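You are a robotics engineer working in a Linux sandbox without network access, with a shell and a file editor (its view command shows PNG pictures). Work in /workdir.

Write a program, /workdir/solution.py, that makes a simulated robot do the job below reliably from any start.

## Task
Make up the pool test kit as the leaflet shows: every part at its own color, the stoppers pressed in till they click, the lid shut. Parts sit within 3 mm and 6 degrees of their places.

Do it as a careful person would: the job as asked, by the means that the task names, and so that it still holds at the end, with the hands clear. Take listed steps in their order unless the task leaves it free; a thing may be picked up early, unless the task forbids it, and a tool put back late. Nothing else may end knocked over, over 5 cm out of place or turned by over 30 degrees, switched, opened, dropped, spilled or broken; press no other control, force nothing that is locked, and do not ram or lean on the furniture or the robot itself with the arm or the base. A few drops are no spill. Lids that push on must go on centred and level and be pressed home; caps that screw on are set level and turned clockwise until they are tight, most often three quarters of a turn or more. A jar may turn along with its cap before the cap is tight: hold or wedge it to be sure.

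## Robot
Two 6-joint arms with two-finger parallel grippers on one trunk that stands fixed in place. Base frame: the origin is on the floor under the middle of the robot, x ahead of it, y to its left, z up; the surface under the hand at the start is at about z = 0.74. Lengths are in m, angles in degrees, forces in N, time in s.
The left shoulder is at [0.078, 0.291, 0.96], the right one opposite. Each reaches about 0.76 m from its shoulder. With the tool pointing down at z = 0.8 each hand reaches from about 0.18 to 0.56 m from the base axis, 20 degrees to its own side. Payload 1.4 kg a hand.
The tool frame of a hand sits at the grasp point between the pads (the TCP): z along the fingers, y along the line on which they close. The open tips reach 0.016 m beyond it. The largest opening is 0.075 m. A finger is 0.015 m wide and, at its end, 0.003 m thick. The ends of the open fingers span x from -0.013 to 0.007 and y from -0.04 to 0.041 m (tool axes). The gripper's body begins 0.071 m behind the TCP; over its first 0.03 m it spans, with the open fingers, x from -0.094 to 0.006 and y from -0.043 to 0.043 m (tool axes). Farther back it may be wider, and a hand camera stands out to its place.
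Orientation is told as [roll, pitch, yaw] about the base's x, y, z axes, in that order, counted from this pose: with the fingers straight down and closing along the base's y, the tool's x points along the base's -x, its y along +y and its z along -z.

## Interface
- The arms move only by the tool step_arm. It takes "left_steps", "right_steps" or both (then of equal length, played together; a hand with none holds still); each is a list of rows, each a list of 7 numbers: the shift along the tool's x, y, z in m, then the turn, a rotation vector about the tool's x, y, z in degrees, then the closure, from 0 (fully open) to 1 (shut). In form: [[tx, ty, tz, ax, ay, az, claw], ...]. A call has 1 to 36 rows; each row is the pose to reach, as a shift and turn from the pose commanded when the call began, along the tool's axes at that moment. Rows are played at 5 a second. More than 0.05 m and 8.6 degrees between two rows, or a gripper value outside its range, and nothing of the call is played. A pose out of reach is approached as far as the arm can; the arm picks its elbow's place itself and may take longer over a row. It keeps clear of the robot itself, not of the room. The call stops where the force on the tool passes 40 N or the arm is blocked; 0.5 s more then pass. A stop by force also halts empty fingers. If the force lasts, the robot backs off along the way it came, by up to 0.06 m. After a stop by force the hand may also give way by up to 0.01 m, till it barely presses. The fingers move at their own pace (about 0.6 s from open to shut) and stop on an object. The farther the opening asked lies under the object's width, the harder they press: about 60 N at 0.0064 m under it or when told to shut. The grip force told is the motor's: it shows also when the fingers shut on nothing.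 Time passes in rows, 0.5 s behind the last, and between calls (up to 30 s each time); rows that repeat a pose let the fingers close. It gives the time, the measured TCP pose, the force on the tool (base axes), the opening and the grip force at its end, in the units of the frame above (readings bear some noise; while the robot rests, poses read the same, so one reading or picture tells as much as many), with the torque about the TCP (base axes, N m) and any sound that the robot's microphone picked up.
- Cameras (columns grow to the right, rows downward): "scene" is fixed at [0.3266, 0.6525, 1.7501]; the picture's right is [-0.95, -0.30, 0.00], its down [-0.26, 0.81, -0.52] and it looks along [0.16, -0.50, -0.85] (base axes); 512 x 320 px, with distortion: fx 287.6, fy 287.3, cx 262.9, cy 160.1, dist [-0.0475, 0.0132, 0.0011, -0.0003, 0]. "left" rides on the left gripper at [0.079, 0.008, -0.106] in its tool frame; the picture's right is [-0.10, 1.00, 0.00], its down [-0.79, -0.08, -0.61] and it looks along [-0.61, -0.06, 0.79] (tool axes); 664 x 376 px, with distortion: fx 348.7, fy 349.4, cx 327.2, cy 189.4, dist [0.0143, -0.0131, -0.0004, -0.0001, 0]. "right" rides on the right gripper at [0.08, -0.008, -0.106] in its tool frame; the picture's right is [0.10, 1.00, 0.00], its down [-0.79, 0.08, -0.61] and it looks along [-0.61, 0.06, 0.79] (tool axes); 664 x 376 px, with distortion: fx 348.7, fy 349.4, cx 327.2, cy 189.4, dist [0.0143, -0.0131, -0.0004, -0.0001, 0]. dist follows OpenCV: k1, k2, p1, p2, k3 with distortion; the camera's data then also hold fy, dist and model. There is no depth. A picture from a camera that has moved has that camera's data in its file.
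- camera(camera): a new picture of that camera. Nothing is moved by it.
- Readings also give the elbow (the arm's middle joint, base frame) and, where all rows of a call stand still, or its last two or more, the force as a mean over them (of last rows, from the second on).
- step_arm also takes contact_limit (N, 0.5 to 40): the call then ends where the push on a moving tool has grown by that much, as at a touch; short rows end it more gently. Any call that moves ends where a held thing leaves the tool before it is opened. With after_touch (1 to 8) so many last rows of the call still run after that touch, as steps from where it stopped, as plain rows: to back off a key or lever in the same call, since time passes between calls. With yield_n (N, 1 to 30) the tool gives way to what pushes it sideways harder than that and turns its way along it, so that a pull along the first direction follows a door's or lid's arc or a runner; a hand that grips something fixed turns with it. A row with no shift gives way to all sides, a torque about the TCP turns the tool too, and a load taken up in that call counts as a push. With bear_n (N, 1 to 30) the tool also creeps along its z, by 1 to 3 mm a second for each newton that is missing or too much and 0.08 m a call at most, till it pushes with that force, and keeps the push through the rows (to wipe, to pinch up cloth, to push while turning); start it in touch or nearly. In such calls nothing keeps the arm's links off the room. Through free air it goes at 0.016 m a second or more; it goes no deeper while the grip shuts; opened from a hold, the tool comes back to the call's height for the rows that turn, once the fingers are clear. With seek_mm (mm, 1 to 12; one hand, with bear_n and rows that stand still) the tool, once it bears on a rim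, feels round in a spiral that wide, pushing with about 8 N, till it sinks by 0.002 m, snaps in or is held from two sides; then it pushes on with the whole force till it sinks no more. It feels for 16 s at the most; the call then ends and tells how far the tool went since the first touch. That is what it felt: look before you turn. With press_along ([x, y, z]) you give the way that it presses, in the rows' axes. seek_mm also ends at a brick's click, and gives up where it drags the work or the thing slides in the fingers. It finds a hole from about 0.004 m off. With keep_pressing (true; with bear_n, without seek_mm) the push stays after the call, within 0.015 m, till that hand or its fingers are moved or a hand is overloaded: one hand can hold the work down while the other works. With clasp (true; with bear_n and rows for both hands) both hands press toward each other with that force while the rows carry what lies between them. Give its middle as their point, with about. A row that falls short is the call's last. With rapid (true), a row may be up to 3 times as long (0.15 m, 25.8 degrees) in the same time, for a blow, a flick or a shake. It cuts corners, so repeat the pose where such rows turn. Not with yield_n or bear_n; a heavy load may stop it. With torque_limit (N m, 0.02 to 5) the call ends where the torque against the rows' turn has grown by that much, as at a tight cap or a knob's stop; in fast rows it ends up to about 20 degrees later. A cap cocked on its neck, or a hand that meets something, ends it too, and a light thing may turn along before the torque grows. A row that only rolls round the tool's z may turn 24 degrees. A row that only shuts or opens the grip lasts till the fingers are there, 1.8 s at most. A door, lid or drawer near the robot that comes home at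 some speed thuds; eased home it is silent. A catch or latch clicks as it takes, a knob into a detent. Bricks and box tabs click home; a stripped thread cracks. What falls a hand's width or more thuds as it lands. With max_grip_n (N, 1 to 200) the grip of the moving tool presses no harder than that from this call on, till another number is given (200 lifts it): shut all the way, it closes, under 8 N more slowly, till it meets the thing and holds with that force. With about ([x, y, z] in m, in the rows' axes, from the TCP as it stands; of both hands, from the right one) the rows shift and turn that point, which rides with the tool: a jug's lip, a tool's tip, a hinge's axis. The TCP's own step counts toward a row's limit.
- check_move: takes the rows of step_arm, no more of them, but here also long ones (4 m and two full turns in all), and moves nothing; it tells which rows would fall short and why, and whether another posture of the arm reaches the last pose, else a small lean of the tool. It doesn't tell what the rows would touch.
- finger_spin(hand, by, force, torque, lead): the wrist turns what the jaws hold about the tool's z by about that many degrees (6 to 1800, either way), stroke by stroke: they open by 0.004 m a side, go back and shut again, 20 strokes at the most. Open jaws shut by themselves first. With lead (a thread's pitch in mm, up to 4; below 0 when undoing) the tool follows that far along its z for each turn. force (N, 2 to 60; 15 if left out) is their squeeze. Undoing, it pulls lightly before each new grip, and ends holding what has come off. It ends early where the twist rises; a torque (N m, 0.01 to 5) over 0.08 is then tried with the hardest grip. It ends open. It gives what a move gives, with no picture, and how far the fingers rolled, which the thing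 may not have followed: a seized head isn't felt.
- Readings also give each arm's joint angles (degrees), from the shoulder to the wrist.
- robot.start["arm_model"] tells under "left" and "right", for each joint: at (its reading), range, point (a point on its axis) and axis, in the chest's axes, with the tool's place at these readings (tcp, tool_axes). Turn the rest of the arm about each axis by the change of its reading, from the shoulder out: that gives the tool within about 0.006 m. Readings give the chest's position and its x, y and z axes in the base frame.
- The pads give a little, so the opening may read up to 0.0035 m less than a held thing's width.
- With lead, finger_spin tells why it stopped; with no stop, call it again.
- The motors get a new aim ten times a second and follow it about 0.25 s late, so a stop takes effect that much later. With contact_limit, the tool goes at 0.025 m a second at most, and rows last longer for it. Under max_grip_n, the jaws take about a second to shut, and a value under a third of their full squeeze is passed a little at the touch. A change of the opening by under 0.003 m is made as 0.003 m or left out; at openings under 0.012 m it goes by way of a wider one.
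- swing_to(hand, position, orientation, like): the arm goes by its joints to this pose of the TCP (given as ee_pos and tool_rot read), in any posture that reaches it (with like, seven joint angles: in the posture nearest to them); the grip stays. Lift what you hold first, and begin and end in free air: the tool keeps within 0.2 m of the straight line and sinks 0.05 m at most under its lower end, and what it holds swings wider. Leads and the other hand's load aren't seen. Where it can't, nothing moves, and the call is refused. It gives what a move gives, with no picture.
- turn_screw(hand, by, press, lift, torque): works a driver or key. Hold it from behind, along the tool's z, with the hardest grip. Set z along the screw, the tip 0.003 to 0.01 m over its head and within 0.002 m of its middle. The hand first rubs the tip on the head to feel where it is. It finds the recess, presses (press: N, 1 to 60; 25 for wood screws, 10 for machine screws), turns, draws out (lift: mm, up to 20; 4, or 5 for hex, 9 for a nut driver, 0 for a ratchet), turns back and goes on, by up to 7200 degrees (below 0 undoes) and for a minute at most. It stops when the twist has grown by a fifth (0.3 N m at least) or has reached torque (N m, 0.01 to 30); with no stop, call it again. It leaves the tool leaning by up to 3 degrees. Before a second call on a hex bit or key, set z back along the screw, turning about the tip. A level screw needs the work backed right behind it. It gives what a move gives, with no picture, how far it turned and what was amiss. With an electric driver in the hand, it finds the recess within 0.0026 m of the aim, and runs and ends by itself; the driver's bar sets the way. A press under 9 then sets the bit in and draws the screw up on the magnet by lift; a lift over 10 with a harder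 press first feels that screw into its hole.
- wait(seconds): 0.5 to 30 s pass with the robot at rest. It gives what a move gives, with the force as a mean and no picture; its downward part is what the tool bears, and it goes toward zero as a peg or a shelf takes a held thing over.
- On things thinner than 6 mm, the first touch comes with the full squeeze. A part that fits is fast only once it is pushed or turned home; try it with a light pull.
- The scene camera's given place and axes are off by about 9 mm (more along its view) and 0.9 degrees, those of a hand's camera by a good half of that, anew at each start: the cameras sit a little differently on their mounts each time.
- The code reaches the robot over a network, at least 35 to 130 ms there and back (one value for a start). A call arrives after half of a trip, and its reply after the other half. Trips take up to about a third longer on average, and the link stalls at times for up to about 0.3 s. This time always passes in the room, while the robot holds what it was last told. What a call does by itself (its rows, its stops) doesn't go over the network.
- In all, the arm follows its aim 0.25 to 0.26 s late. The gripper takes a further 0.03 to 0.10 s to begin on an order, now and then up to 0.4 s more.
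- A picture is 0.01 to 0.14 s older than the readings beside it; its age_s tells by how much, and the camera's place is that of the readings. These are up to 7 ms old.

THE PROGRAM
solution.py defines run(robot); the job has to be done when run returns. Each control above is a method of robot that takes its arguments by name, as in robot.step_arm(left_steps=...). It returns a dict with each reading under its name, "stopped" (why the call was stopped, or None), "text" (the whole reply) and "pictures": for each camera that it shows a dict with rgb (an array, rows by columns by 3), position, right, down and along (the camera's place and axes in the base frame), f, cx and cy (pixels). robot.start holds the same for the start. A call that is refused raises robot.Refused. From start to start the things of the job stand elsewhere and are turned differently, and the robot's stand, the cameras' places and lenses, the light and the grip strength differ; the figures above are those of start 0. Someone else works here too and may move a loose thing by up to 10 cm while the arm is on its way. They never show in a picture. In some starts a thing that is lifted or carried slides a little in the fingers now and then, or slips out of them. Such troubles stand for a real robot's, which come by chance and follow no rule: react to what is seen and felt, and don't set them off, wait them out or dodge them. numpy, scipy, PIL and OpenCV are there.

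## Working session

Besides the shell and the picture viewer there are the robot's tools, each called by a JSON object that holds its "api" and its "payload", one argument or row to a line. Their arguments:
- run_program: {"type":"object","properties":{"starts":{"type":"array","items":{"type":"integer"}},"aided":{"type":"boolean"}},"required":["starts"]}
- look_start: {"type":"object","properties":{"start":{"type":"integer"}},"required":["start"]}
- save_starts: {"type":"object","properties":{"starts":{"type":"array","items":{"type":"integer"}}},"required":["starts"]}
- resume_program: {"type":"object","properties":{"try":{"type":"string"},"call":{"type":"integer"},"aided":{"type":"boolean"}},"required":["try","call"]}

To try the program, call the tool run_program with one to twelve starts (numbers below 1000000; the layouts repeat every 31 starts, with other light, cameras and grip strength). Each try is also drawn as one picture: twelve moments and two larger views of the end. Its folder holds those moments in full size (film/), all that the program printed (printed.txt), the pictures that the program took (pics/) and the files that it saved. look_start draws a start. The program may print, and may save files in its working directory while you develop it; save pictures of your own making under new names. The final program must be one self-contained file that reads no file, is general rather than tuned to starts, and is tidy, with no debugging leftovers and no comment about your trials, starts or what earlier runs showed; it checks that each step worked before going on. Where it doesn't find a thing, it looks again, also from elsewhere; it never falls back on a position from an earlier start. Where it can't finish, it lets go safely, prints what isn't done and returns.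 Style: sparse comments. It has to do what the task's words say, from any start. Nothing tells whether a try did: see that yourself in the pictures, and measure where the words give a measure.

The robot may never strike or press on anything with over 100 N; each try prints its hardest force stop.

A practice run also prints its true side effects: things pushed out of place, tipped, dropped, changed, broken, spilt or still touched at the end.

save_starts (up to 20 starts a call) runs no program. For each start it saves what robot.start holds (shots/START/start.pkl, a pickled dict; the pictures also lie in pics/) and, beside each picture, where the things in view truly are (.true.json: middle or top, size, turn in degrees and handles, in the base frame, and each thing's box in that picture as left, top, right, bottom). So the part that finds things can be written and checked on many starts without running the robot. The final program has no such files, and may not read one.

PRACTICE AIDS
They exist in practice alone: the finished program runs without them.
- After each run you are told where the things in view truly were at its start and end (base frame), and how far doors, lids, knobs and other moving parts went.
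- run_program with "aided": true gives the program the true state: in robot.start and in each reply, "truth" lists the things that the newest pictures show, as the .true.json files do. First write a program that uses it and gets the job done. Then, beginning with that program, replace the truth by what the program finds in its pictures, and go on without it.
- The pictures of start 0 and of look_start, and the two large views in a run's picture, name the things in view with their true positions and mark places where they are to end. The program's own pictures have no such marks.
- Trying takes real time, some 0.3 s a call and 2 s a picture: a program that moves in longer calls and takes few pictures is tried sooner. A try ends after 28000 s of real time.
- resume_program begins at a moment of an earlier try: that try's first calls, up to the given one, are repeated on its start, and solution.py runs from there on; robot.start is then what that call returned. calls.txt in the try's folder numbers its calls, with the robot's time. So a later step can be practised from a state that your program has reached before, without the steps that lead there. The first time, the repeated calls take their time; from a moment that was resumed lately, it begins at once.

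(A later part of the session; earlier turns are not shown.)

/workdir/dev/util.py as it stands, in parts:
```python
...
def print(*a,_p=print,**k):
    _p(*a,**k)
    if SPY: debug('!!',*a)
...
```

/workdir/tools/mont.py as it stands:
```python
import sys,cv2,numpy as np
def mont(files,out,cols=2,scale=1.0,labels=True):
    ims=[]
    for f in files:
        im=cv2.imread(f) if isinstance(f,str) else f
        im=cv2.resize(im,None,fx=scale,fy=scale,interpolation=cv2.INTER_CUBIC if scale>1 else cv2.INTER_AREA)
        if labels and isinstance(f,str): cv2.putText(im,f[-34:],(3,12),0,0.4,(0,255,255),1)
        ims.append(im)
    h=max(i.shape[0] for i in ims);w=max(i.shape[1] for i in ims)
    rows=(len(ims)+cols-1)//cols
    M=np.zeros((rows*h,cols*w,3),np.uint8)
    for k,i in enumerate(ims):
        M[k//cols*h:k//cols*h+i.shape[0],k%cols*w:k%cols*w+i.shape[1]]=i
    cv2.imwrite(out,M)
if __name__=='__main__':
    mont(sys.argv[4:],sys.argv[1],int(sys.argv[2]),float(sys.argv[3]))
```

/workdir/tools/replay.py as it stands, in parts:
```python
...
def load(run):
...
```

```bash
cd /workdir; grep -n -E "teal stopper" runs/051_start17/debug.txt | head -20 | cut -c1-200; n=$(grep -n "^.*\] teal stopper " runs/051_start17/debug.txt | head -1 | cut -d: -f1); sed -n "$n,\$p" runs/051_start17/debug.txt | head -70 | cut -c1-190
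```

```text
20:[97 54s]  candidates teal stopper ['0.78 0.520,-0.528 0', '0.14 0.297,-0.193 0']
236:[402 114s] teal stopper right tilt 20.0 0.026 lid False open 0.05
240:[410 115s] !! teal stopper: the fingers missed it.
242:[429 124s]  candidates teal stopper ['0.92 0.536,-0.540 0', '0.64 0.537,-0.540 3', '0.49 0.544,-0.529 2']
244:[429 126s] teal stopper right tilt 25.0 0.026 lid False open 0.05
248:[437 127s] !! teal stopper: the fingers missed it.
250:[456 136s]  candidates teal stopper ['0.92 0.549,-0.539 0', '0.53 0.549,-0.540 3', '0.52 0.558,-0.548 2']
252:[456 138s] teal stopper right tilt 30.0 0.026 lid False open 0.05
256:[465 139s] !! teal stopper: the fingers missed it.
258:[484 148s]  candidates teal stopper ['0.80 0.561,-0.555 0', '0.53 0.563,-0.556 3', '0.46 0.556,-0.543 2']
260:[484 151s] teal stopper right tilt 25.0 0.026 lid False open 0.05
264:[493 151s] !! teal stopper: the fingers missed it.
266:[512 158s]  candidates teal stopper ['0.83 0.570,-0.562 0', '0.61 0.571,-0.563 3', '0.52 0.583,-0.565 2']
268:[512 160s] teal stopper right tilt 50.0 0.026 lid False open 0.05
272:[520 160s] !! teal stopper: the fingers missed it.
274:[539 169s]  candidates teal stopper ['0.59 0.629,-0.526 2', '0.58 0.637,-0.536 0', '0.49 0.639,-0.537 3']
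280:[566 227s] teal stopper right tilt 130.0 0.026 lid False open 0.05
289:[584 263s] teal stopper right tilt 70.0 0.026 lid False open 0.05
[402 114s] teal stopper right tilt 20.0 0.026 lid False open 0.05
[405 115s]  seen 0.923 24 [-0.98  2.31 -0.14 -0.06 -0.13  0.  ]
[408 115s]  seen 0.8 32 [ 1.06 -0.92 -0.47 -0.01 -0.11  0.02]
[409 115s]  gap 0.0 44.4 [-2.2  1.7  0. ]
[410 115s] !! teal stopper: the fingers missed it.
[411 115s] survey 6 0.0 0.0
[429 124s]  candidates teal stopper ['0.92 0.536,-0.540 0', '0.64 0.537,-0.540 3', '0.49 0.544,-0.529 2']
[429 126s]  plan 1.746 entry 0.227 own 0.8 station 0 1
[429 126s] teal stopper right tilt 25.0 0.026 lid False open 0.05
[432 127s]  seen 0.929 26 [-2.37  0.8  -0.21  0.07 -0.45  0.01]
[435 127s]  seen 0.524 22 [ 1.45 -0.61 -0.14  0.01 -0.4  -0.05]
[436 127s]  gap 0.0 44.2 [-0.3 -0.5  1.3]
[437 127s] !! teal stopper: the fingers missed it.
[438 127s] survey 6 0.0 0.0
[456 136s]  candidates teal stopper ['0.92 0.549,-0.539 0', '0.53 0.549,-0.540 3', '0.52 0.558,-0.548 2']
[456 138s]  plan 1.853 entry 0.251 own 0.8 station 0 1
[456 138s] teal stopper right tilt 30.0 0.026 lid False open 0.05
[459 139s]  seen 0.974 37 [-1.35  3.22 -0.39 -0.44  0.02  0.03]
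[462 139s]  seen 0.822 37 [ 0.93 -2.41 -0.89  0.06  0.25 -0.06]
[464 139s]  gap 0.0 44.0 [-1.1  0.9  0.8]
[465 139s] !! teal stopper: the fingers missed it.
[466 139s] survey 6 0.0 0.0
[484 148s]  candidates teal stopper ['0.80 0.561,-0.555 0', '0.53 0.563,-0.556 3', '0.46 0.556,-0.543 2']
[484 151s]  plan 2.036 entry 0.518 own 0.8 station 0 1
[484 151s] teal stopper right tilt 25.0 0.026 lid False open 0.05
[487 151s]  seen 0.857 24 [-1.46  0.54 -0.08 -0.19 -0.22 -0.  ]
[490 151s]  seen 0.605 26 [ 0.82 -2.34 -0.57 -0.23  0.16  0.04]
[492 151s]  gap 0.0 39.8 [-2.6  2.4  0.3]
[493 151s] !! teal stopper: the fingers missed it.
[494 151s] survey 6 0.0 0.0
[512 158s]  candidates teal stopper ['0.83 0.570,-0.562 0', '0.61 0.571,-0.563 3', '0.52 0.583,-0.565 2']
[512 160s]  plan 2.404 entry 0.039 own 1.8 station 0 1
[512 160s] teal stopper right tilt 50.0 0.026 lid False open 0.05
[515 160s]  seen 0.348 8 [-0.31  3.16  0.   -0.02 -0.01 -0.01]
[518 160s]  seen 0.255 13 [ 1.66 -2.04 -0.38 -0.23  0.1  -0.  ]
[519 160s]  gap 0.0 44.2 [-0.7  0.8  1.4]
[520 160s] !! teal stopper: the fingers missed it.
[521 160s] survey 6 0.0 0.0
[539 169s]  candidates teal stopper ['0.59 0.629,-0.526 2', '0.58 0.637,-0.536 0', '0.49 0.639,-0.537 3']
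[539 169s] survey 3 0.0 0.0
[548 177s] survey 3 0.0 0.0
[557 187s] survey 3 0.0 0.0
[566 194s]  closer ['0.52 0.638,-0.536 0', '0.49 0.638,-0.537 0', '0.53 0.638,-0.536 0']
[566 227s]  plan 32.5 entry 7.895 own 5.5 station 35 60
[566 227s] teal stopper right tilt 130.0 0.026 lid False open 0.05
[569 227s]  seen 0.694 25 [ 1.29 -0.62 -3.61  0.24 79.02  0.  ]
[572 227s]  seen 0.432 19 [-0.5  -0.43  0.52 -0.57 11.15 -0.  ]
[573 227s]  gap 24.0 57.6 [ 1.  -0.2  0.2]
[576 227s]  held 0.5 22 -0.45 [ 1.43 -0.14  0.24 -2.46  2.69 -0.7 ] 
[576 262s]  plan 18.335 entry 0.0 own 0.0 station 35 60
[580 262s]  held 0.409 18 -0.378 [ 0.38 -0.09  0.3  -3.38  3.32 -0.89] 
[581 262s]  set [-1.59 -0.55  1.52]
[584 263s]  plan 8.547 entry 5.711 own 2.8 station 0 1
[584 263s] teal stopper right tilt 70.0 0.026 lid False open 0.05
[587 264s]  seen 0.93 40 [-0.09 -0.47  7.54  9.5   0.11  0.  ]
[590 264s]  seen 0.822 37 [ 0.4   1.66  0.61 -6.47 -0.74 -0.  ]
[592 264s]  gap 24.3 58.2 [-1.8 -0.6  1.2]
[595 264s]  held 0.907 39 -0.098 [ 0.38 -0.07 -0.02 -2.99 -2.61  0.41] 
[595 264s]  plan 0.328 entry 0.0 own 0.0 station 0 1
[598 264s]  watcher 0.873 1.0 [-0.06  0.2   0.08]
[600 265s]  held 0.395 17 -0.229 [ 0.32 -0.    0.01  0.89 -2.59 -0.15] 
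[600 265s]  case right 0.0 0 [ 0.  0.  0.  0.  0. -0.]
[602 265s]  case left 1.0 12 [-1.41  0.48 -1.23  0.48 -0.32 -1.04]
[602 265s]  side 0.857 6 -0.044 [-2.53 -1.56  6.36 -1.75  8.26  0.01]
[602 265s]  held 0.395 17 -0.229 [ 0.32 -0.    0.01  0.89 -2.59 -0.15] 
[602 265s]  host 0.136 6 [-0.15  0.48  0.11 -1.46 -0.58 -0.  ]
[602 265s]  rel [-0.97  0.2  25.41  4.38  7.08  0.21]
[605 265s]  held 0.419 18 -0.131 [ 0.09 -0.06 -0.1  -1.02 -1.62  0.1 ] 
[605 265s]  case right 0.5 5 [ 3.41 -2.59 -4.09 -2.58  0.35 -3.02]
[607 266s]  case left 1.0 12 [-1.34  0.46 -1.33  0.83 -0.34 -0.81]
```

```bash
cd /workdir; tail -45 runs/051_start19/debug.txt | cut -c1-190; cat src/d_parts.py | sed -n 1,300p
```

```text
[457 122s]  case right 1.0 61 [ 0.93 -1.72  0.14 -1.3   2.57 -2.76]
[459 122s]  case left 1.0 51 [-3.25  0.27 -1.19 -2.01  3.01  1.7 ]
[459 122s]  side 0.657 23 -0.237 [-0.45 -0.23  0.31 -0.89 -5.09 -0.  ]
[459 122s]  held 0.436 17 -0.328 [  0.33  -0.18   0.02  -0.28 -10.26  -0.  ] 
[459 122s]  host 0.711 59 [ 0.8   0.32  0.16 -0.45  2.32 -0.  ]
[459 122s]  rel [ 0.59  0.52 14.32  0.2  -7.25 -0.  ]
[460 122s]  dab (0, 0) [7.13 4.83 0.18] [0.8 0.3 3.7]
[461 122s]  dab (0, 0) [ 0.1   1.78 -4.75] [2.1 1.1 4.4]
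[462 122s]  down [-2.8  -1.39 -1.95] [4.8 2.8 4.9]
[464 122s]  press 0.02 [-1.85 -3.73 -1.54] [6.7 4.5 6.7] 
[465 122s]  press 0.028 [-2.72 -3.25  0.04] [1.  1.4 9.3] 
[466 122s]  press 0.036 [-2.99 -3.33  0.68] [ 1.7  2.2 11.3] 
[467 122s]  press 0.044 [-3.36 -3.64  0.64] [ 1.6  1.1 14.4] 
[468 122s]  press 0.052 [-2.58 -5.24  2.23] [ 2.2  1.2 18.3] snap
[471 138s]  plan inf entry inf own 4.333 station 0 109
[471 138s] !! block: no grip brings it to its place.
[471 139s] survey 5 0.0 0.0
[488 144s]  candidates block ['1.00 0.362,-0.345 0', '0.64 0.379,-0.349 0', '0.59 0.306,-0.334 0']
[488 158s]  plan 18.52 entry 12.728 own 2.833 station 0 37
[488 158s] block left tilt 60.0 0.028 lid False open 0.074
[492 161s]  seen 0.626 194 [-0.44 -0.59 -0.11 -0.52  5.22  1.92]
[493 161s] !! block: the left arm was stopped: out of reach.
[494 161s] survey 5 0.02 0.0
[510 167s]  candidates block ['0.91 0.362,-0.347 0', '0.63 0.374,-0.350 0', '0.53 0.367,-0.325 0']
[510 182s]  plan 19.587 entry 13.795 own 2.833 station 0 37
[510 182s] block left tilt 60.0 0.028 lid False open 0.074
[514 184s]  seen 0.606 188 [-0.83 -0.3   0.96 -0.54  3.86 -1.85]
[515 184s] !! block: the left arm was stopped: out of reach.
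[516 185s] survey 5 0.0 0.0
[532 191s]  candidates block ['0.93 0.362,-0.345 0', '0.72 0.358,-0.345 0', '0.52 0.306,-0.334 0']
[532 206s]  plan 18.744 entry 12.951 own 2.833 station 0 37
[532 206s] block left tilt 60.0 0.028 lid False open 0.074
[536 208s]  seen 0.616 191 [-0.83 -1.51  0.51 -0.76  3.86 -5.59]
[537 209s] !! block: the left arm was stopped: out of reach.
[538 209s] survey 5 0.0 0.0
[554 215s]  candidates block ['1.03 0.363,-0.345 0', '0.67 0.348,-0.342 0', '0.65 0.379,-0.348 0']
[554 230s]  plan 17.884 entry 12.092 own 2.833 station 0 37
[554 230s] block left tilt 60.0 0.028 lid False open 0.074
[558 233s]  seen 0.629 195 [-2.74 -2.14  0.59 -0.1   4.13 -0.48]
[559 233s] !! block: the left arm was stopped: out of reach.
[560 233s] survey 6 0.0 0.0
[579 240s]  candidates block ['0.93 0.361,-0.344 0', '0.63 0.376,-0.347 0', '0.53 0.306,-0.333 0']
[579 260s]  plan inf entry inf own 4.333 station 0 109
[579 260s] !! block: no grip brings it to its place.
[579 260s] !! Stopped: the block could not be put in its place. Not done: block, yellow slide, red slide, yellow stopper, red stopper, the lid.
# ---------------------------------------------------------------- the parts

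# Each paint's log red and log blue over green, and its usual log brightness, with the plate as white.
PAINTS = {
    'black': (0.04, -0.03, 3.85), 'blue': (-0.43, 0.55, 5.0), 'brown': (0.4, -0.38, 4.6),
    'green': (-0.72, -0.53, 4.9), 'orange': (0.64, -0.85, 5.25), 'pink': (0.56, 0.19, 5.25),
    'purple': (0.39, 0.66, 4.95), 'red': (1.05, -0.1, 5.15), 'yellow': (0.19, -1.25, 5.25),
    'teal': (-0.79, -0.02, 4.9), 'grey': (0.04, -0.04, 4.75), 'white': (0.03, -0.04, 5.25),
    'tab': (-0.25, 0.4, 4.8), 'clear': (-0.01, -0.03, 5.25),
    'glaring red': (0.42, 0.0, 5.6), 'glaring yellow': (0.05, -0.4, 5.8)}


def likeness(logs, paint):
    paint = np.asarray(paint, np.float32)
    u, v = logs[..., 0] - logs[..., 1], logs[..., 2] - logs[..., 1]
    depth = np.hypot(paint[..., 0], paint[..., 1])
    share = np.clip((u * paint[..., 0] + v * paint[..., 1]) / depth ** 2, 0.6, 1.12)
    tint = ((u - share * paint[..., 0]) ** 2 + (v - share * paint[..., 1]) ** 2) / (0.06 + 0.06 * depth) ** 2
    brightest = np.maximum(np.maximum(logs[..., 0], logs[..., 1]), logs[..., 2])
    light = np.maximum(abs(brightest - paint[..., 2]) - 0.4 - np.minimum(depth, 0.7) / 2, 0) / 0.2
    return np.exp(-0.5 * (tint + light ** 2))


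def edge_rating(inside, outside, contrast, paints):
    telling = np.clip(np.hypot(paints[..., 0], paints[..., 1]) / 0.4, 0.2, 0.9)
    return likeness(inside, paints) * (1 - telling * likeness(outside, paints)) * contrast / (contrast + 0.15)


def paint_edge(logs, centres, paints):
    """Rates steps at which an edge's own paint gives way to anything else."""
    contrast = np.linalg.norm(logs[:, centres + 3] - logs[:, centres - 3], axis=2)
    return edge_rating(logs[:, centres - 6], logs[:, centres + 6], contrast, paints[:, None])


class Part:
    """A loose part; its frame lies in the middle of its underside, z up."""

    round, stands, clicks, snug = True, True, False, False
    foot, squeeze, weight, most_lean = 0.0, 60, 0.1, rad(4.5)
    skews, glares, slips = (), (False,), ()
    # How far above its seat it may be let go, and the cost of that.
    drops = ((0.0, 0), (0.011, 2.5))

    def __init__(self, name):
        self.name, self.pose = name, None
        self.lost, self.sought, self.sunk, self.placed = True, False, False, False
        self.host = self.seat = None
        self.faint = 0.08 * (name in ('white', 'tube', 'black', 'block', 'stirrer'))

    def stances(self, spacing=10):
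        """The ways it can rest on the table."""
        yaws = rad(np.arange(0, 360, spacing))
        upright = [standing(0, 0, yaw, self.foot) for yaw in ([0] if self.round else yaws)]
        lying = [standing(0, 0, yaw, self.half[1]) @ pose(turn([roll, 0, 0])) @ shift(z=-self.height / 2)
                 for yaw in yaws for roll in rad([90] if self.round else [90, -90])]
        return upright, lying + [standing(0, 0, 0, self.height) @ pose(turn([np.pi, 0, 0]))] * self.clicks


class Turned(Part):
    """A round part made of sections: bottom, top, bottom radius and top radius in mm, and paint."""

    def __init__(self, name, sections, holds, weight=0.1, squeeze=60):
        super().__init__(name)
        self.weight, self.squeeze = weight, squeeze
        self.holds = [(0, (0, 0, height * MM), width * MM, cost) for height, width, cost in holds]
        self.sections = [(*np.array(section[:4]) * MM, section[4]) for section in sections]
        self.height = self.sections[-1][1]
        self.half = np.full(2, max(section[2] for section in self.sections))
        painted = [s for s in self.sections if s[4] not in (None, 'clear') and s[1] - s[0] > 0.005]
        self.probes = [(0.6 * (s[2] + s[3]) / 2 * np.array([x, y, 0]) + (s[0] + s[1]) / 2 * UP, s[4])
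                       for s in painted for x, y in ((1, 0), (0, 1), (-1, 0), (0, -1))]

    def solids(self, frame):
        return [solid(frame, (-r0, -r0, z0), (r0, r0, z1), True) for z0, z1, r0, _, _ in self.sections]

    def spheres(self):
        return np.array([(0, 0, z, r0) for z0, z1, r0, _, _ in self.sections
                         for z in np.arange(max(z0, r0), min(z1, self.height - 0.6 * r0), 0.6 * r0)]
                        + [(0, 0, self.height / 2, self.half[0])])

    def outline(self, eye, spacing, glare):
        outline, distance, bearing = Outline(), np.hypot(*eye[:2]) + 1e-6, np.arctan2(eye[1], eye[0])

        def ring(angles):
            return np.c_[np.cos(bearing + angles), np.sin(bearing + angles), 0 * angles]

        for k, (z0, z1, r0, r1, paint) in enumerate(self.sections):
            if paint is None:
                continue
            slope = (r1 - r0) / (z1 - z0)
            limit = np.arccos(np.clip((r0 + slope * (eye[2] - z0)) / distance, -1, 1))
            if 0.3 < limit < 2.8:
                for out in ring(np.array([limit, -limit])):
                    outline.line(r0 * out + z0 * UP, r1 * out + z1 * UP, out, PAINTS[paint], spacing)
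            count = int(2 * np.pi * r0 / spacing / 1.5)
            angles = (np.arange(count) + 0.5) / count * 2 * np.pi - np.pi
            for z, radius, way, beside in ((z0, r0, -1, k - 1), (z1, r1, 1, k + 1)):
                other = self.sections[beside] if 0 <= beside < len(self.sections) else None
                joined = other is not None and other[2 + (way < 0)] > radius - 0.0015
                if way * (eye[2] - z) > 0 and not joined:
                    out = ring(angles[abs(angles) > limit + 0.1])
                    outline.add(radius * out + z * UP, np.cross(UP, out), out, PAINTS[paint])
                elif not (joined and (other[4] == paint or paint == 'clear')):
                    out = ring(angles[abs(angles) < limit - 0.25])
                    outline.add(radius * out + z * UP, np.cross(UP, out), way * UP, PAINTS[paint])
        rows = outline.array()
        wider = [solid(np.eye(4), (-s[2], -s[2], s[0]), (s[2], s[2], s[1]), True) for s in self.sections]
        shown = np.ones(len(rows), bool)
        for piece, section in zip(wider, self.sections):
            narrower = np.hypot(*rows[:, 0, :2].T) < section[2] - 0.002
            beyond = (rows[:, 0, 2] - section[0]) * (eye[2] - section[0]) < 1e-9
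            shown &= ~(narrower & beyond) | unhidden(eye, rows[:, 0], [piece])
        return rows[shown]


def rectangle(outline, middle, first, second, paint, spacing, sides=(0, 1, 2, 3)):
    """Adds sides of the rectangle middle ± first ± second, in the order +first, -first, +second, -second."""
    middle, first, second = (np.array(v, float) * MM for v in (middle, first, second))
    for side in sides:
        out, along = [(first, second), (-first, second), (second, first), (-second, first)][side]
        outline.line(middle + out - along, middle + out + along, unit(out), PAINTS[paint], spacing)


def box_edges(outline, eye, half, height, paint, spacing):
    """Adds the edges of a box that stand out against what lies behind it."""
    half, middle = np.r_[half, height / 2], height / 2 * UP
    for a, b in ((0, 1), (0, 2), (1, 2)):
        for sa, sb in itertools.product((1, -1), repeat=2):
            first, second, along = sa * np.eye(3)[a], sb * np.eye(3)[b], np.eye(3)[3 - a - b] * half
            if ((eye - middle) @ first > half[a]) != ((eye - middle) @ second > half[b]):
                point = middle + (first + second) * half
                outline.line(point - along, point + along, unit(first + second), PAINTS[paint], spacing)


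class Slide(Part):
    round, foot, height, half = False, 0.006, 0.088, np.array([0.011, 0.002])
    stands, snug = False, True
    drops = (0.006, 0), (0.014, 1), (0.022, 2), (0.03, 3.5)
    holds = [(yaw, (0, 0, 0.08), 0.004, 0) for yaw in (0, 180)] + [
        (yaw + angle, (0, 0, 0.08), 0.022, 1 + abs(angle) / 8) for yaw in (90, -90) for angle in (0, 16, -16, 30, -30)]

    def __init__(self, paint):
        super().__init__(f'{paint} slide')
        self.paint = paint
        self.probes = [(np.array([x, 0, z]), paint) for x in (-0.008, 0, 0.008) for z in (0.034, 0.074)]

    def solids(self, frame):
        return [solid(frame, (*-self.half, 0), (*self.half, self.height))]

    def spheres(self):
        radius = max(self.half[1], 0.005)
        return np.array([(x, 0, z, radius) for x in np.linspace(radius - self.half[0], self.half[0] - radius, 7)
                         for z in np.linspace(radius, self.height - radius, 6)])

    def outline(self, eye, spacing, glare):
        outline = Outline()
        box_edges(outline, eye, self.half, self.height, self.paint, spacing)
        return outline.array()


class Tab(Slide):
    """The only part of the clear lid that shows well."""

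    height, half = 0.004, np.array([0.0095, 0.025])
    place = shift(-0.1755, 0, 0.008)


class Block(Slide):
    """The clear comparator block, its yellow end toward +x."""

    foot, height, half, weight = 0.0, 0.08, np.array([0.056, 0.014]), 2.2
    stands, snug, drops = True, False, ((0.0, 0),)
    skews, glares = [(0, 0, yaw) for yaw in (12, -12, 24, -24, 36, -36)] + [(14, 0, 0), (-14, 0, 0)], (False, True)
    slips = [shift(x * MM) for x in (10, -10, 20, -20, 30, -30)]
    holds = [(yaw, (x, 0, z), 0.028, abs(x) / 0.015 + cost) for yaw in (0, 180) for z, cost in ((0.05, 0), (0.068, 3))
             for x in (0, -0.02, 0.02, -0.04, 0.04)]

    def __init__(self):
        Part.__init__(self, 'block')
        self.probes = [(np.array([sign * x, y, 0.078]), paint) for sign, paint in ((1, 'yellow'), (-1, 'red'))
                       for x in (0.008, 0.022, 0.036, 0.05) for y in (-0.0125, 0.0125)]

    def outline(self, eye, spacing, glare):
        outline = Outline()
        for (x, paint), y in itertools.product(((29, 'yellow'), (-29, 'red')), (1, -1)):
            side, top = y * eye[1] > self.half[1], eye[2] > self.height
            if side:
                rectangle(outline, (x, 14 * y, 73), (27, 0, 0), (0, 0, 7), paint, spacing,
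                          (0, 1, 3, 2)[:4 - (top and not glare)])
            if top:
                rectangle(outline, (x, 12 * y, 80), (27, 0, 0), (0, 2 * y, 0), 'glaring ' * glare + paint, spacing,
                          (0, 1, 3, 2)[:4 - side])
        return outline.array()


class Rack(Part):
    """The stand, known by the stirrer and the slides that are still in it."""

    round, height, half = False, 0.025, np.array([0.076, 0.021])

    def __init__(self, parts):
        super().__init__('rack')
        self.members = {parts[name]: shift(x, 0, parts[name].foot)
                        for name, x in (('stirrer', 0.05), ('red slide', 0), ('yellow slide', -0.05))}

    @property
    def probes(self):
        return [(apply(place, point), paint) for part, place in self.members.items() for point, paint in part.probes]

    solids = Slide.solids

    def outline(self, eye, spacing, glare):
        rows = np.concatenate([part.outline(eye - place[:3, 3], spacing, glare) + np.outer([1, 0, 0, 0], place[:3, 3])
                               for part, place in self.members.items()])
        return rows[rows[:, 0, 2] > self.height + 0.002]


def bottle(name):
    return Turned(name, [(0, 5.2, 13, 13, None), (5.2, 49, 13.2, 13.2, name), (49, 58.3, 13, 10.4, None),
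                         (58.3, 71, 10.4, 10.4, name), (71, 83, 10.4, 8.45, name), (83, 85, 8.45, 7.2, name)],
                  [(42, 26, 0), (66, 21, 2.5)], 0.4, 40)


def large_bottle(name):
    if name == 'white':
        body = [(0, 1, 17, 18, name), (1, 64, 18, 18, name), (64, 67, 18, 16, name), (67, 70.7, 16, 12.8, None)]
    else:
        body = [(0, 7, 18, 18, None), (7, 61.4, 18, 18, name), (61.4, 70.7, 18, 12.8, None)]
    return Turned(name, body + [(70.7, 83, 12.8, 12.8, name), (83, 94, 12.8, 10.9, name), (94, 96, 10.9, 9.3, name)],
                  [(49, 36, 0), (78, 26, 2.5)], 1.05, 40)


def stopper(paint):
    radius = 12.9 if paint == 'teal' else 12
    part = Turned(f'{paint} stopper', [(0, 7.5, radius - 4, radius - 4, paint), (7.5, 20.8, radius, radius, paint),
                                       (20.8, 22, radius, radius - 1.2, paint)], [(20, 2 * radius, 0), (23, 2 * radius, 0.8)])
    part.clicks, part.snug, part.drops, part.most_lean = True, True, ((0.0, 0),), rad(12)
    return part


def make_parts():
    """All parts, in the leaflet's order."""
    stirrer = Turned('stirrer', [(0, 65, 3.8, 3.8, 'grey'), (65, 70, 3.8, 6.8, 'grey'), (70, 91, 6.8, 6.8, 'grey')], [(82, 14, 0)])
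    stirrer.foot, stirrer.stands, stirrer.snug = 0.006, False, True
    stirrer.drops, stirrer.most_lean = ((0.0, 0),), rad(2.4)
    tube = Turned('tube', [(0, 51.5, 12.5, 12.5, 'clear'), (51.5, 65.3, 12.6, 12.6, 'teal'), (65.3, 75, 12.5, 12.5, 'clear'),
                           (75, 76, 12.3, 12.3, 'white')], [(64, 25, 0)], squeeze=40)
    parts = [*map(bottle, ('yellow', 'black', 'orange', 'red')), *map(large_bottle, ('white', 'brown')),
             *map(bottle, ('purple', 'blue', 'green', 'pink')), stirrer, tube, stopper('teal'), Block(),
             Slide('yellow'), Slide('red'), stopper('yellow'), stopper('red')]
    parts = {part.name: part for part in parts}
    for name, part in parts.items():
        well = {'stirrer': 'grey', 'tube': 'teal'}.get(name, name)
        if well in WELLS:
            part.seat, part.depth = shift(*well_centre(well, FLOOR)), PLATE - FLOOR
    block = parts['block']
    block.seat, block.depth = standing(*POCKET, rad(-90), FLOOR), POCKET_TOP - FLOOR
    for name, host, x, z in (('teal stopper', 'tube', 0, 68), ('yellow slide', 'block', 14.5, 8),
                             ('red slide', 'block', -14.5, 8), ('yellow stopper', 'block', 40, 72),
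                             ('red stopper', 'block', -40, 72)):
        part = parts[name]
        part.host, part.seat, part.depth = parts[host], shift(x * MM, 0, z * MM), parts[host].height - z * MM
        part.depth -= 0.0015 * part.clicks
    return parts


def visible_outline(part, frame, picture, solids, spacing=0.002, glare=False):
    outline = part.outline(apply(inv(frame), picture.eye), spacing, glare)
    return outline[unhidden(picture.eye, apply(frame, outline[:, 0]), solids)]


def fit_part(picture, part, prior, spread, solids=(), ladders=WIDE_AND_NARROW, hidden=None):
    slack = np.hypot(0.3, 0.2 * MM * picture.focal[0] / np.linalg.norm(picture.eye - prior[:3, 3]))
    return best_fit(Fit(picture, prior, spread, lambda frame: visible_outline(part, frame, picture, solids, glare=glare),
                        paint_edge, hidden, reaches, slack) for reaches in ladders for glare in part.glares)


def fit_along(picture, part, prior, spread, solids, hidden=None):
    """Stripes also fit when they are shifted along themselves, so other places are tried. Gives the fit and the slip."""
    best, chosen = fit_part(picture, part, prior, spread, solids, hidden=hidden), np.eye(4)
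    least = 1.4 * best.hits * best.share + 5
    for slip in part.slips if best.share < 0.72 else ():
        fit = fit_part(picture, part, prior @ slip, spread, solids, hidden=hidden)
        if fit.share > 0.55 and fit.hits * fit.share > least:
            best, chosen, least = fit, slip, fit.hits * fit.share
    return best, chosen


def view_quality(picture, part, frame, solids):
    points = apply(frame, np.array([point for point, _ in part.probes]))
    shown = picture.shows(picture.project(points))
    if not shown.any():
        return 0.0
    shown &= unhidden(picture.eye, points, solids)
    return shown.mean() ** 2 * min(0.3 / np.linalg.norm(picture.eye - points[0]), 1.2) ** 2


def edge_scores(picture, part, frame, moves, solids):
    """How well the part's edges show for each of these small moves, and how much this picture counts."""
    outline = visible_outline(part, frame, picture, solids, 0.005)
```

```bash
cd /workdir; sed -n 300,460p src/d_parts.py; cat tools/ov.py; ls runs/051_start17 | grep -E "d04(0|3)"
```

```text
    outline = visible_outline(part, frame, picture, solids, 0.005)
    points = apply(frame, outline[:, 0])
    pixels = picture.project(points)
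    out = picture.project(points + 1e-3 * outline[:, 2] @ frame[:3, :3].T) - pixels
    normals = unit((picture.project(points + 1e-3 * outline[:, 1] @ frame[:3, :3].T) - pixels)[:, ::-1] * [-1, 1])
    usable = picture.shows(pixels)
    if usable.sum() < 6:
        return np.zeros(len(moves)), 0.0
    distance = np.linalg.norm(picture.eye - frame[:3, 3])
    reach = np.clip(0.002 * picture.focal[0] / distance, 1.5, 5)
    across = (normals * np.sign((normals * out).sum(1, keepdims=True)) * reach)[usable]
    pixels = picture.project(points[usable] + moves[:, None])
    inside, outside = (log_colour(picture.colours(pixels + sign * across)) for sign in (-1, 1))
    rating = edge_rating(inside, outside, np.linalg.norm(outside - inside, axis=-1), outline[usable, 3])
    return rating.mean(1), usable.mean() ** 2 * min(0.3 / distance, 1.5) ** 2


def edge_grain(picture):
    """At each pixel the edge's doubled direction, as long as the edge is strong for its surroundings."""
    gy, gx = np.gradient(cv2.GaussianBlur(log_colour(picture.rgb), (0, 0), 0.8), axis=(0, 1))
    strength = np.sqrt((gx * gx + gy * gy).sum(2, keepdims=True)) + 1e-6
    grain = cv2.GaussianBlur(np.dstack([(gx * gx - gy * gy).sum(2), 2 * (gx * gy).sum(2)]) / strength, (0, 0), 1.2)
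    return grain / (cv2.GaussianBlur(strength, (0, 0), 10)[..., None] + 0.008)


class Search:
    """Finds parts in a stretch of the table from several pictures."""

    CELL = 0.004

    def __init__(self, pictures, low, high, screens):
        self.pictures, self.screens = pictures, screens
        self.xs, self.ys = (np.arange(a, b, self.CELL) for a, b in zip(low, high))
        self.levels, self.votes = {}, {}

    def cells(self, height):
        return np.stack(np.broadcast_arrays(self.xs[:, None], self.ys, TABLE + height), -1)

    def level(self, height):
        """For each picture: the cells at this height that it shows, their colours and their weights."""
        if height not in self.levels:
            cells = self.cells(height).reshape(-1, 3)
            self.levels[height] = []
            for picture in self.pictures:
                pixels = picture.project(cells)
                shown = np.flatnonzero(picture.shows(pixels))
                shown = shown[unhidden(picture.eye, cells[shown], self.screens)]
                weight = np.minimum(0.3 / np.linalg.norm(cells[shown] - picture.eye, axis=1), 1) ** 2
                self.levels[height].append((shown.astype(np.int32), picture.colours(pixels[shown]).astype(np.float16),
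                                            weight.astype(np.float16)))
        return self.levels[height]

    def vote(self, paint, height):
        key = paint, 0.013 * round(height / 0.013)
        if key not in self.votes:
            total, weights = np.zeros((2, len(self.xs) * len(self.ys)), np.float32)
            for shown, colours, weight in self.level(key[1]):
                total[shown] += weight * likeness(log_colour(colours), PAINTS[paint])
                weights[shown] += weight
            self.votes[key] = (total / (weights + 0.15)).reshape(len(self.xs), -1)
        return self.votes[key]

    def paint_votes(self, part, stance):
        total = 0
        for point, paint in part.probes:
            x, y, z = apply(stance, point)
            votes = self.vote(paint, z)
            total = total + cv2.warpAffine(votes, np.array([[1, 0, -y / self.CELL], [0, 1, -x / self.CELL]]),
                                           votes.shape[::-1])
        return total / len(part.probes)

    def shape_votes(self, part):
        """How well the flanks and rims of an upright round part stand out from the clutter, at each cell."""
        flanks = [(z, np.interp(z, (z0, z1), (r0, r1))) for z0, z1, r0, r1, paint in part.sections if paint
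                  for z in np.arange(z0 + 0.005, z1, 0.012)]
        rims = [(0, part.sections[0][2]), part.sections[-3][::2][:2], (part.height, -part.sections[-1][3])]
        total, weights = np.zeros((2, len(self.xs) * len(self.ys)), np.float32)
        for picture, (shown, _, weight) in zip(self.pictures, self.level(0.039)):
            cells, grain = self.cells(0.0).reshape(-1, 3)[shown], edge_grain(picture)
            nearer = unit((picture.eye - cells) * [1, 1, 0])
            x, y = unit(picture.project(cells + part.height * UP) - picture.project(cells)).T

            def upright(edges, way):
                ratings = [sample(grain, picture.project(cells + z * UP + radius * way)) for z, radius in edges]
                return np.clip((np.array(ratings) * np.c_[y * y - x * x, -2 * x * y]).sum(-1), -0.6, 0.6).mean(0)

            if len(shown):
                sides = np.minimum(*(upright(flanks, np.cross(sign * UP, nearer)) for sign in (1, -1)))
                total[shown] += weight * (sides - 0.5 * upright(rims, nearer) + 0.1)
                weights[shown] += weight
        return np.maximum(total / (weights + 0.15), 0).reshape(len(self.xs), -1)

    def guesses(self, part, stances, count, taken, by_shape):
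        maps = np.array([self.paint_votes(part, stance) for stance in stances])
        if by_shape:
            maps = np.sqrt(maps) * self.shape_votes(part)
        best, which = np.max(maps, 0), np.argmax(maps, 0)
        best = best - 0.7 * cv2.GaussianBlur(best, (0, 0), 0.03 / self.CELL)
        best[clearance(self.cells(0.02)[..., None, :], 0.0, taken) < 0.004] = 0
        for _ in range(count):
            i, j = np.unravel_index(best.argmax(), best.shape)
            if best[i, j] > 0.05:
                yield shift(self.xs[i], self.ys[j], TABLE) @ stances[which[i, j]]
            cv2.circle(best, (int(j), int(i)), 5, 0, -1)

    def settle(self, part, frame, turning):
        """Moves a guess to where the part's edges show best; gives the score and the pose."""
        middle = apply(frame, part.height / 2 * UP)
        pictures = sorted(self.pictures, key=lambda picture: -view_quality(picture, part, frame, self.screens))[:6]
        for span, swing in ((0.006, 0), (0.003, 5)):
            moves = np.array([(x, y, 0) for x in np.linspace(-span, span, 5) for y in np.linspace(-span, span, 5)])
            results = []
            for angle in rad([0, swing, -swing] if swing and turning else [0]):
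                turned = shift(*middle) @ standing(0, 0, angle, 0) @ shift(*-middle) @ frame
                scores, weights = zip(*(edge_scores(p, part, turned, moves, self.screens) for p in pictures))
                scores = np.dot(weights, scores) / (sum(weights) + 0.1)
                results.append((scores.max(), shift(*moves[scores.argmax()]) @ turned))
            score, frame = max(results, key=lambda result: result[0])
        return score, frame

    def confirm(self, part, frame):
        """The share of the part's edges that the best pictures show, and the pose that they agree on."""
        qualities = np.array([view_quality(picture, part, frame, self.screens) for picture in self.pictures])
        total, information, pull = 0, np.diag(np.r_[[0.01] * 3, [0.1] * 3] ** -2), np.zeros(6)
        for k in np.argsort(-qualities)[:4]:
            if qualities[k] > 0:
                fit = fit_part(self.pictures[k], part, frame, np.r_[[0.004] * 3, [0.03] * 3], self.screens, [(10, 5, 2.5)])
                total += qualities[k] * fit.share
                weight = fit.share ** 2 * inv(inv(fit.information) + covariance(sigmas(3, 1.1)))
                information, pull = information + weight, pull + weight @ six_of(inv(frame) @ fit.pose)
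        moved = frame @ step(np.linalg.solve(information, pull)) @ inv(frame)
        middle = apply(frame, part.height / 2 * UP)
        change = standing(*apply(moved, middle)[:2], yaw_of(moved), 0) @ shift(*-middle[:2])
        return total / (np.sort(qualities)[-4:].sum() + 0.05), change @ frame

    def find(self, part, taken, lying=False):
        """The likeliest poses of the part outside the taken solids, each with its share of edges found."""
        by_shape = part.name == 'white' and not lying
        count = 5 if by_shape else 30 if part.name in ('white', 'stirrer') else 8
        guesses = self.guesses(part, part.stances()[lying], count, taken, by_shape)
        if lying and part.clicks:
            guesses = [shift(*apply(guess, part.height / 2 * UP)[:2], TABLE) @ stance
                       for guess in itertools.islice(guesses, 3) for stance in part.stances(20)[1]]
        settled = sorted((self.settle(part, guess, lying or not part.round) for guess in guesses), key=lambda r: -r[0])
        results = []
        for score, frame in settled:
            if score > 0.4 * settled[0][0] and len(results) < 5 and all(
                    np.linalg.norm(frame[:3, 3] - other[:3, 3]) > 0.012 for _, other in results):
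                results.append(self.confirm(part, frame))
        return sorted(results, key=lambda result: -result[0])


import sys,cv2,glob,numpy as np
from mont import mont
run=sys.argv[1];x0,y0,x1,y1=map(int,sys.argv[2].split(','));cols=int(sys.argv[3]);out=[]
for k in sys.argv[4:]:
    r=run
    if ':' in k: r,k=k.split(':')
    for f in sorted(glob.glob(f'/workdir/runs/{r}/d*{k}*.jpg'))[:1]:
        im=cv2.imread(f)[y0:y1,x0:x1].copy();s=min(1,1320/cols/im.shape[1]);im=cv2.resize(im,None,fx=s,fy=s,interpolation=cv2.INTER_AREA);cv2.putText(im,k,(2,14),0,.5,(0,0,255));out.append(im)
mont(out,'/workdir/v/m.png',cols)
d0402_case.jpg
d0402_doneright.jpg
d0405_see.jpg
d0408_see.jpg
d0432_see.jpg
d0435_see.jpg
```

```bash
cd /workdir/tools; rm -f ../v/m.png; python3 - <<'EOF'
import cv2,numpy as np
ims=[cv2.imread(f'/workdir/runs/051_start17/d{n}_see.jpg') for n in ('0405','0408')]
cv2.imwrite('/workdir/v/m.png',np.vstack(ims))
import pickle
L=pickle.load(open('/workdir/runs/051_start17/log.pkl','rb'))
for e in L['log']:
    if 395<e['n']<440: print(e['n'],[(t['name'],t['centre'],t.get('size')) for t in e['truth'] if 'stopper' in t['name']][:3])
EOF
```

```text
402 [('red stopper', [0.286, -0.388, 0.751], [0.024, 0.024, 0.022])]
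405 [('red stopper', [0.286, -0.388, 0.751], [0.024, 0.024, 0.022])]
408 [('red stopper', [0.286, -0.388, 0.751], [0.024, 0.024, 0.022])]
414 [('red stopper', [0.286, -0.388, 0.751], [0.024, 0.024, 0.022])]
417 [('red stopper', [0.286, -0.388, 0.751], [0.024, 0.024, 0.022])]
420 [('red stopper', [0.286, -0.388, 0.751], [0.024, 0.024, 0.022])]
423 [('red stopper', [0.286, -0.388, 0.751], [0.024, 0.024, 0.022])]
426 [('red stopper', [0.286, -0.388, 0.751], [0.024, 0.024, 0.022])]
429 [('red stopper', [0.286, -0.388, 0.751], [0.024, 0.024, 0.022])]
432 [('red stopper', [0.286, -0.388, 0.751], [0.024, 0.024, 0.022])]
435 [('red stopper', [0.286, -0.388, 0.751], [0.024, 0.024, 0.022])]
```

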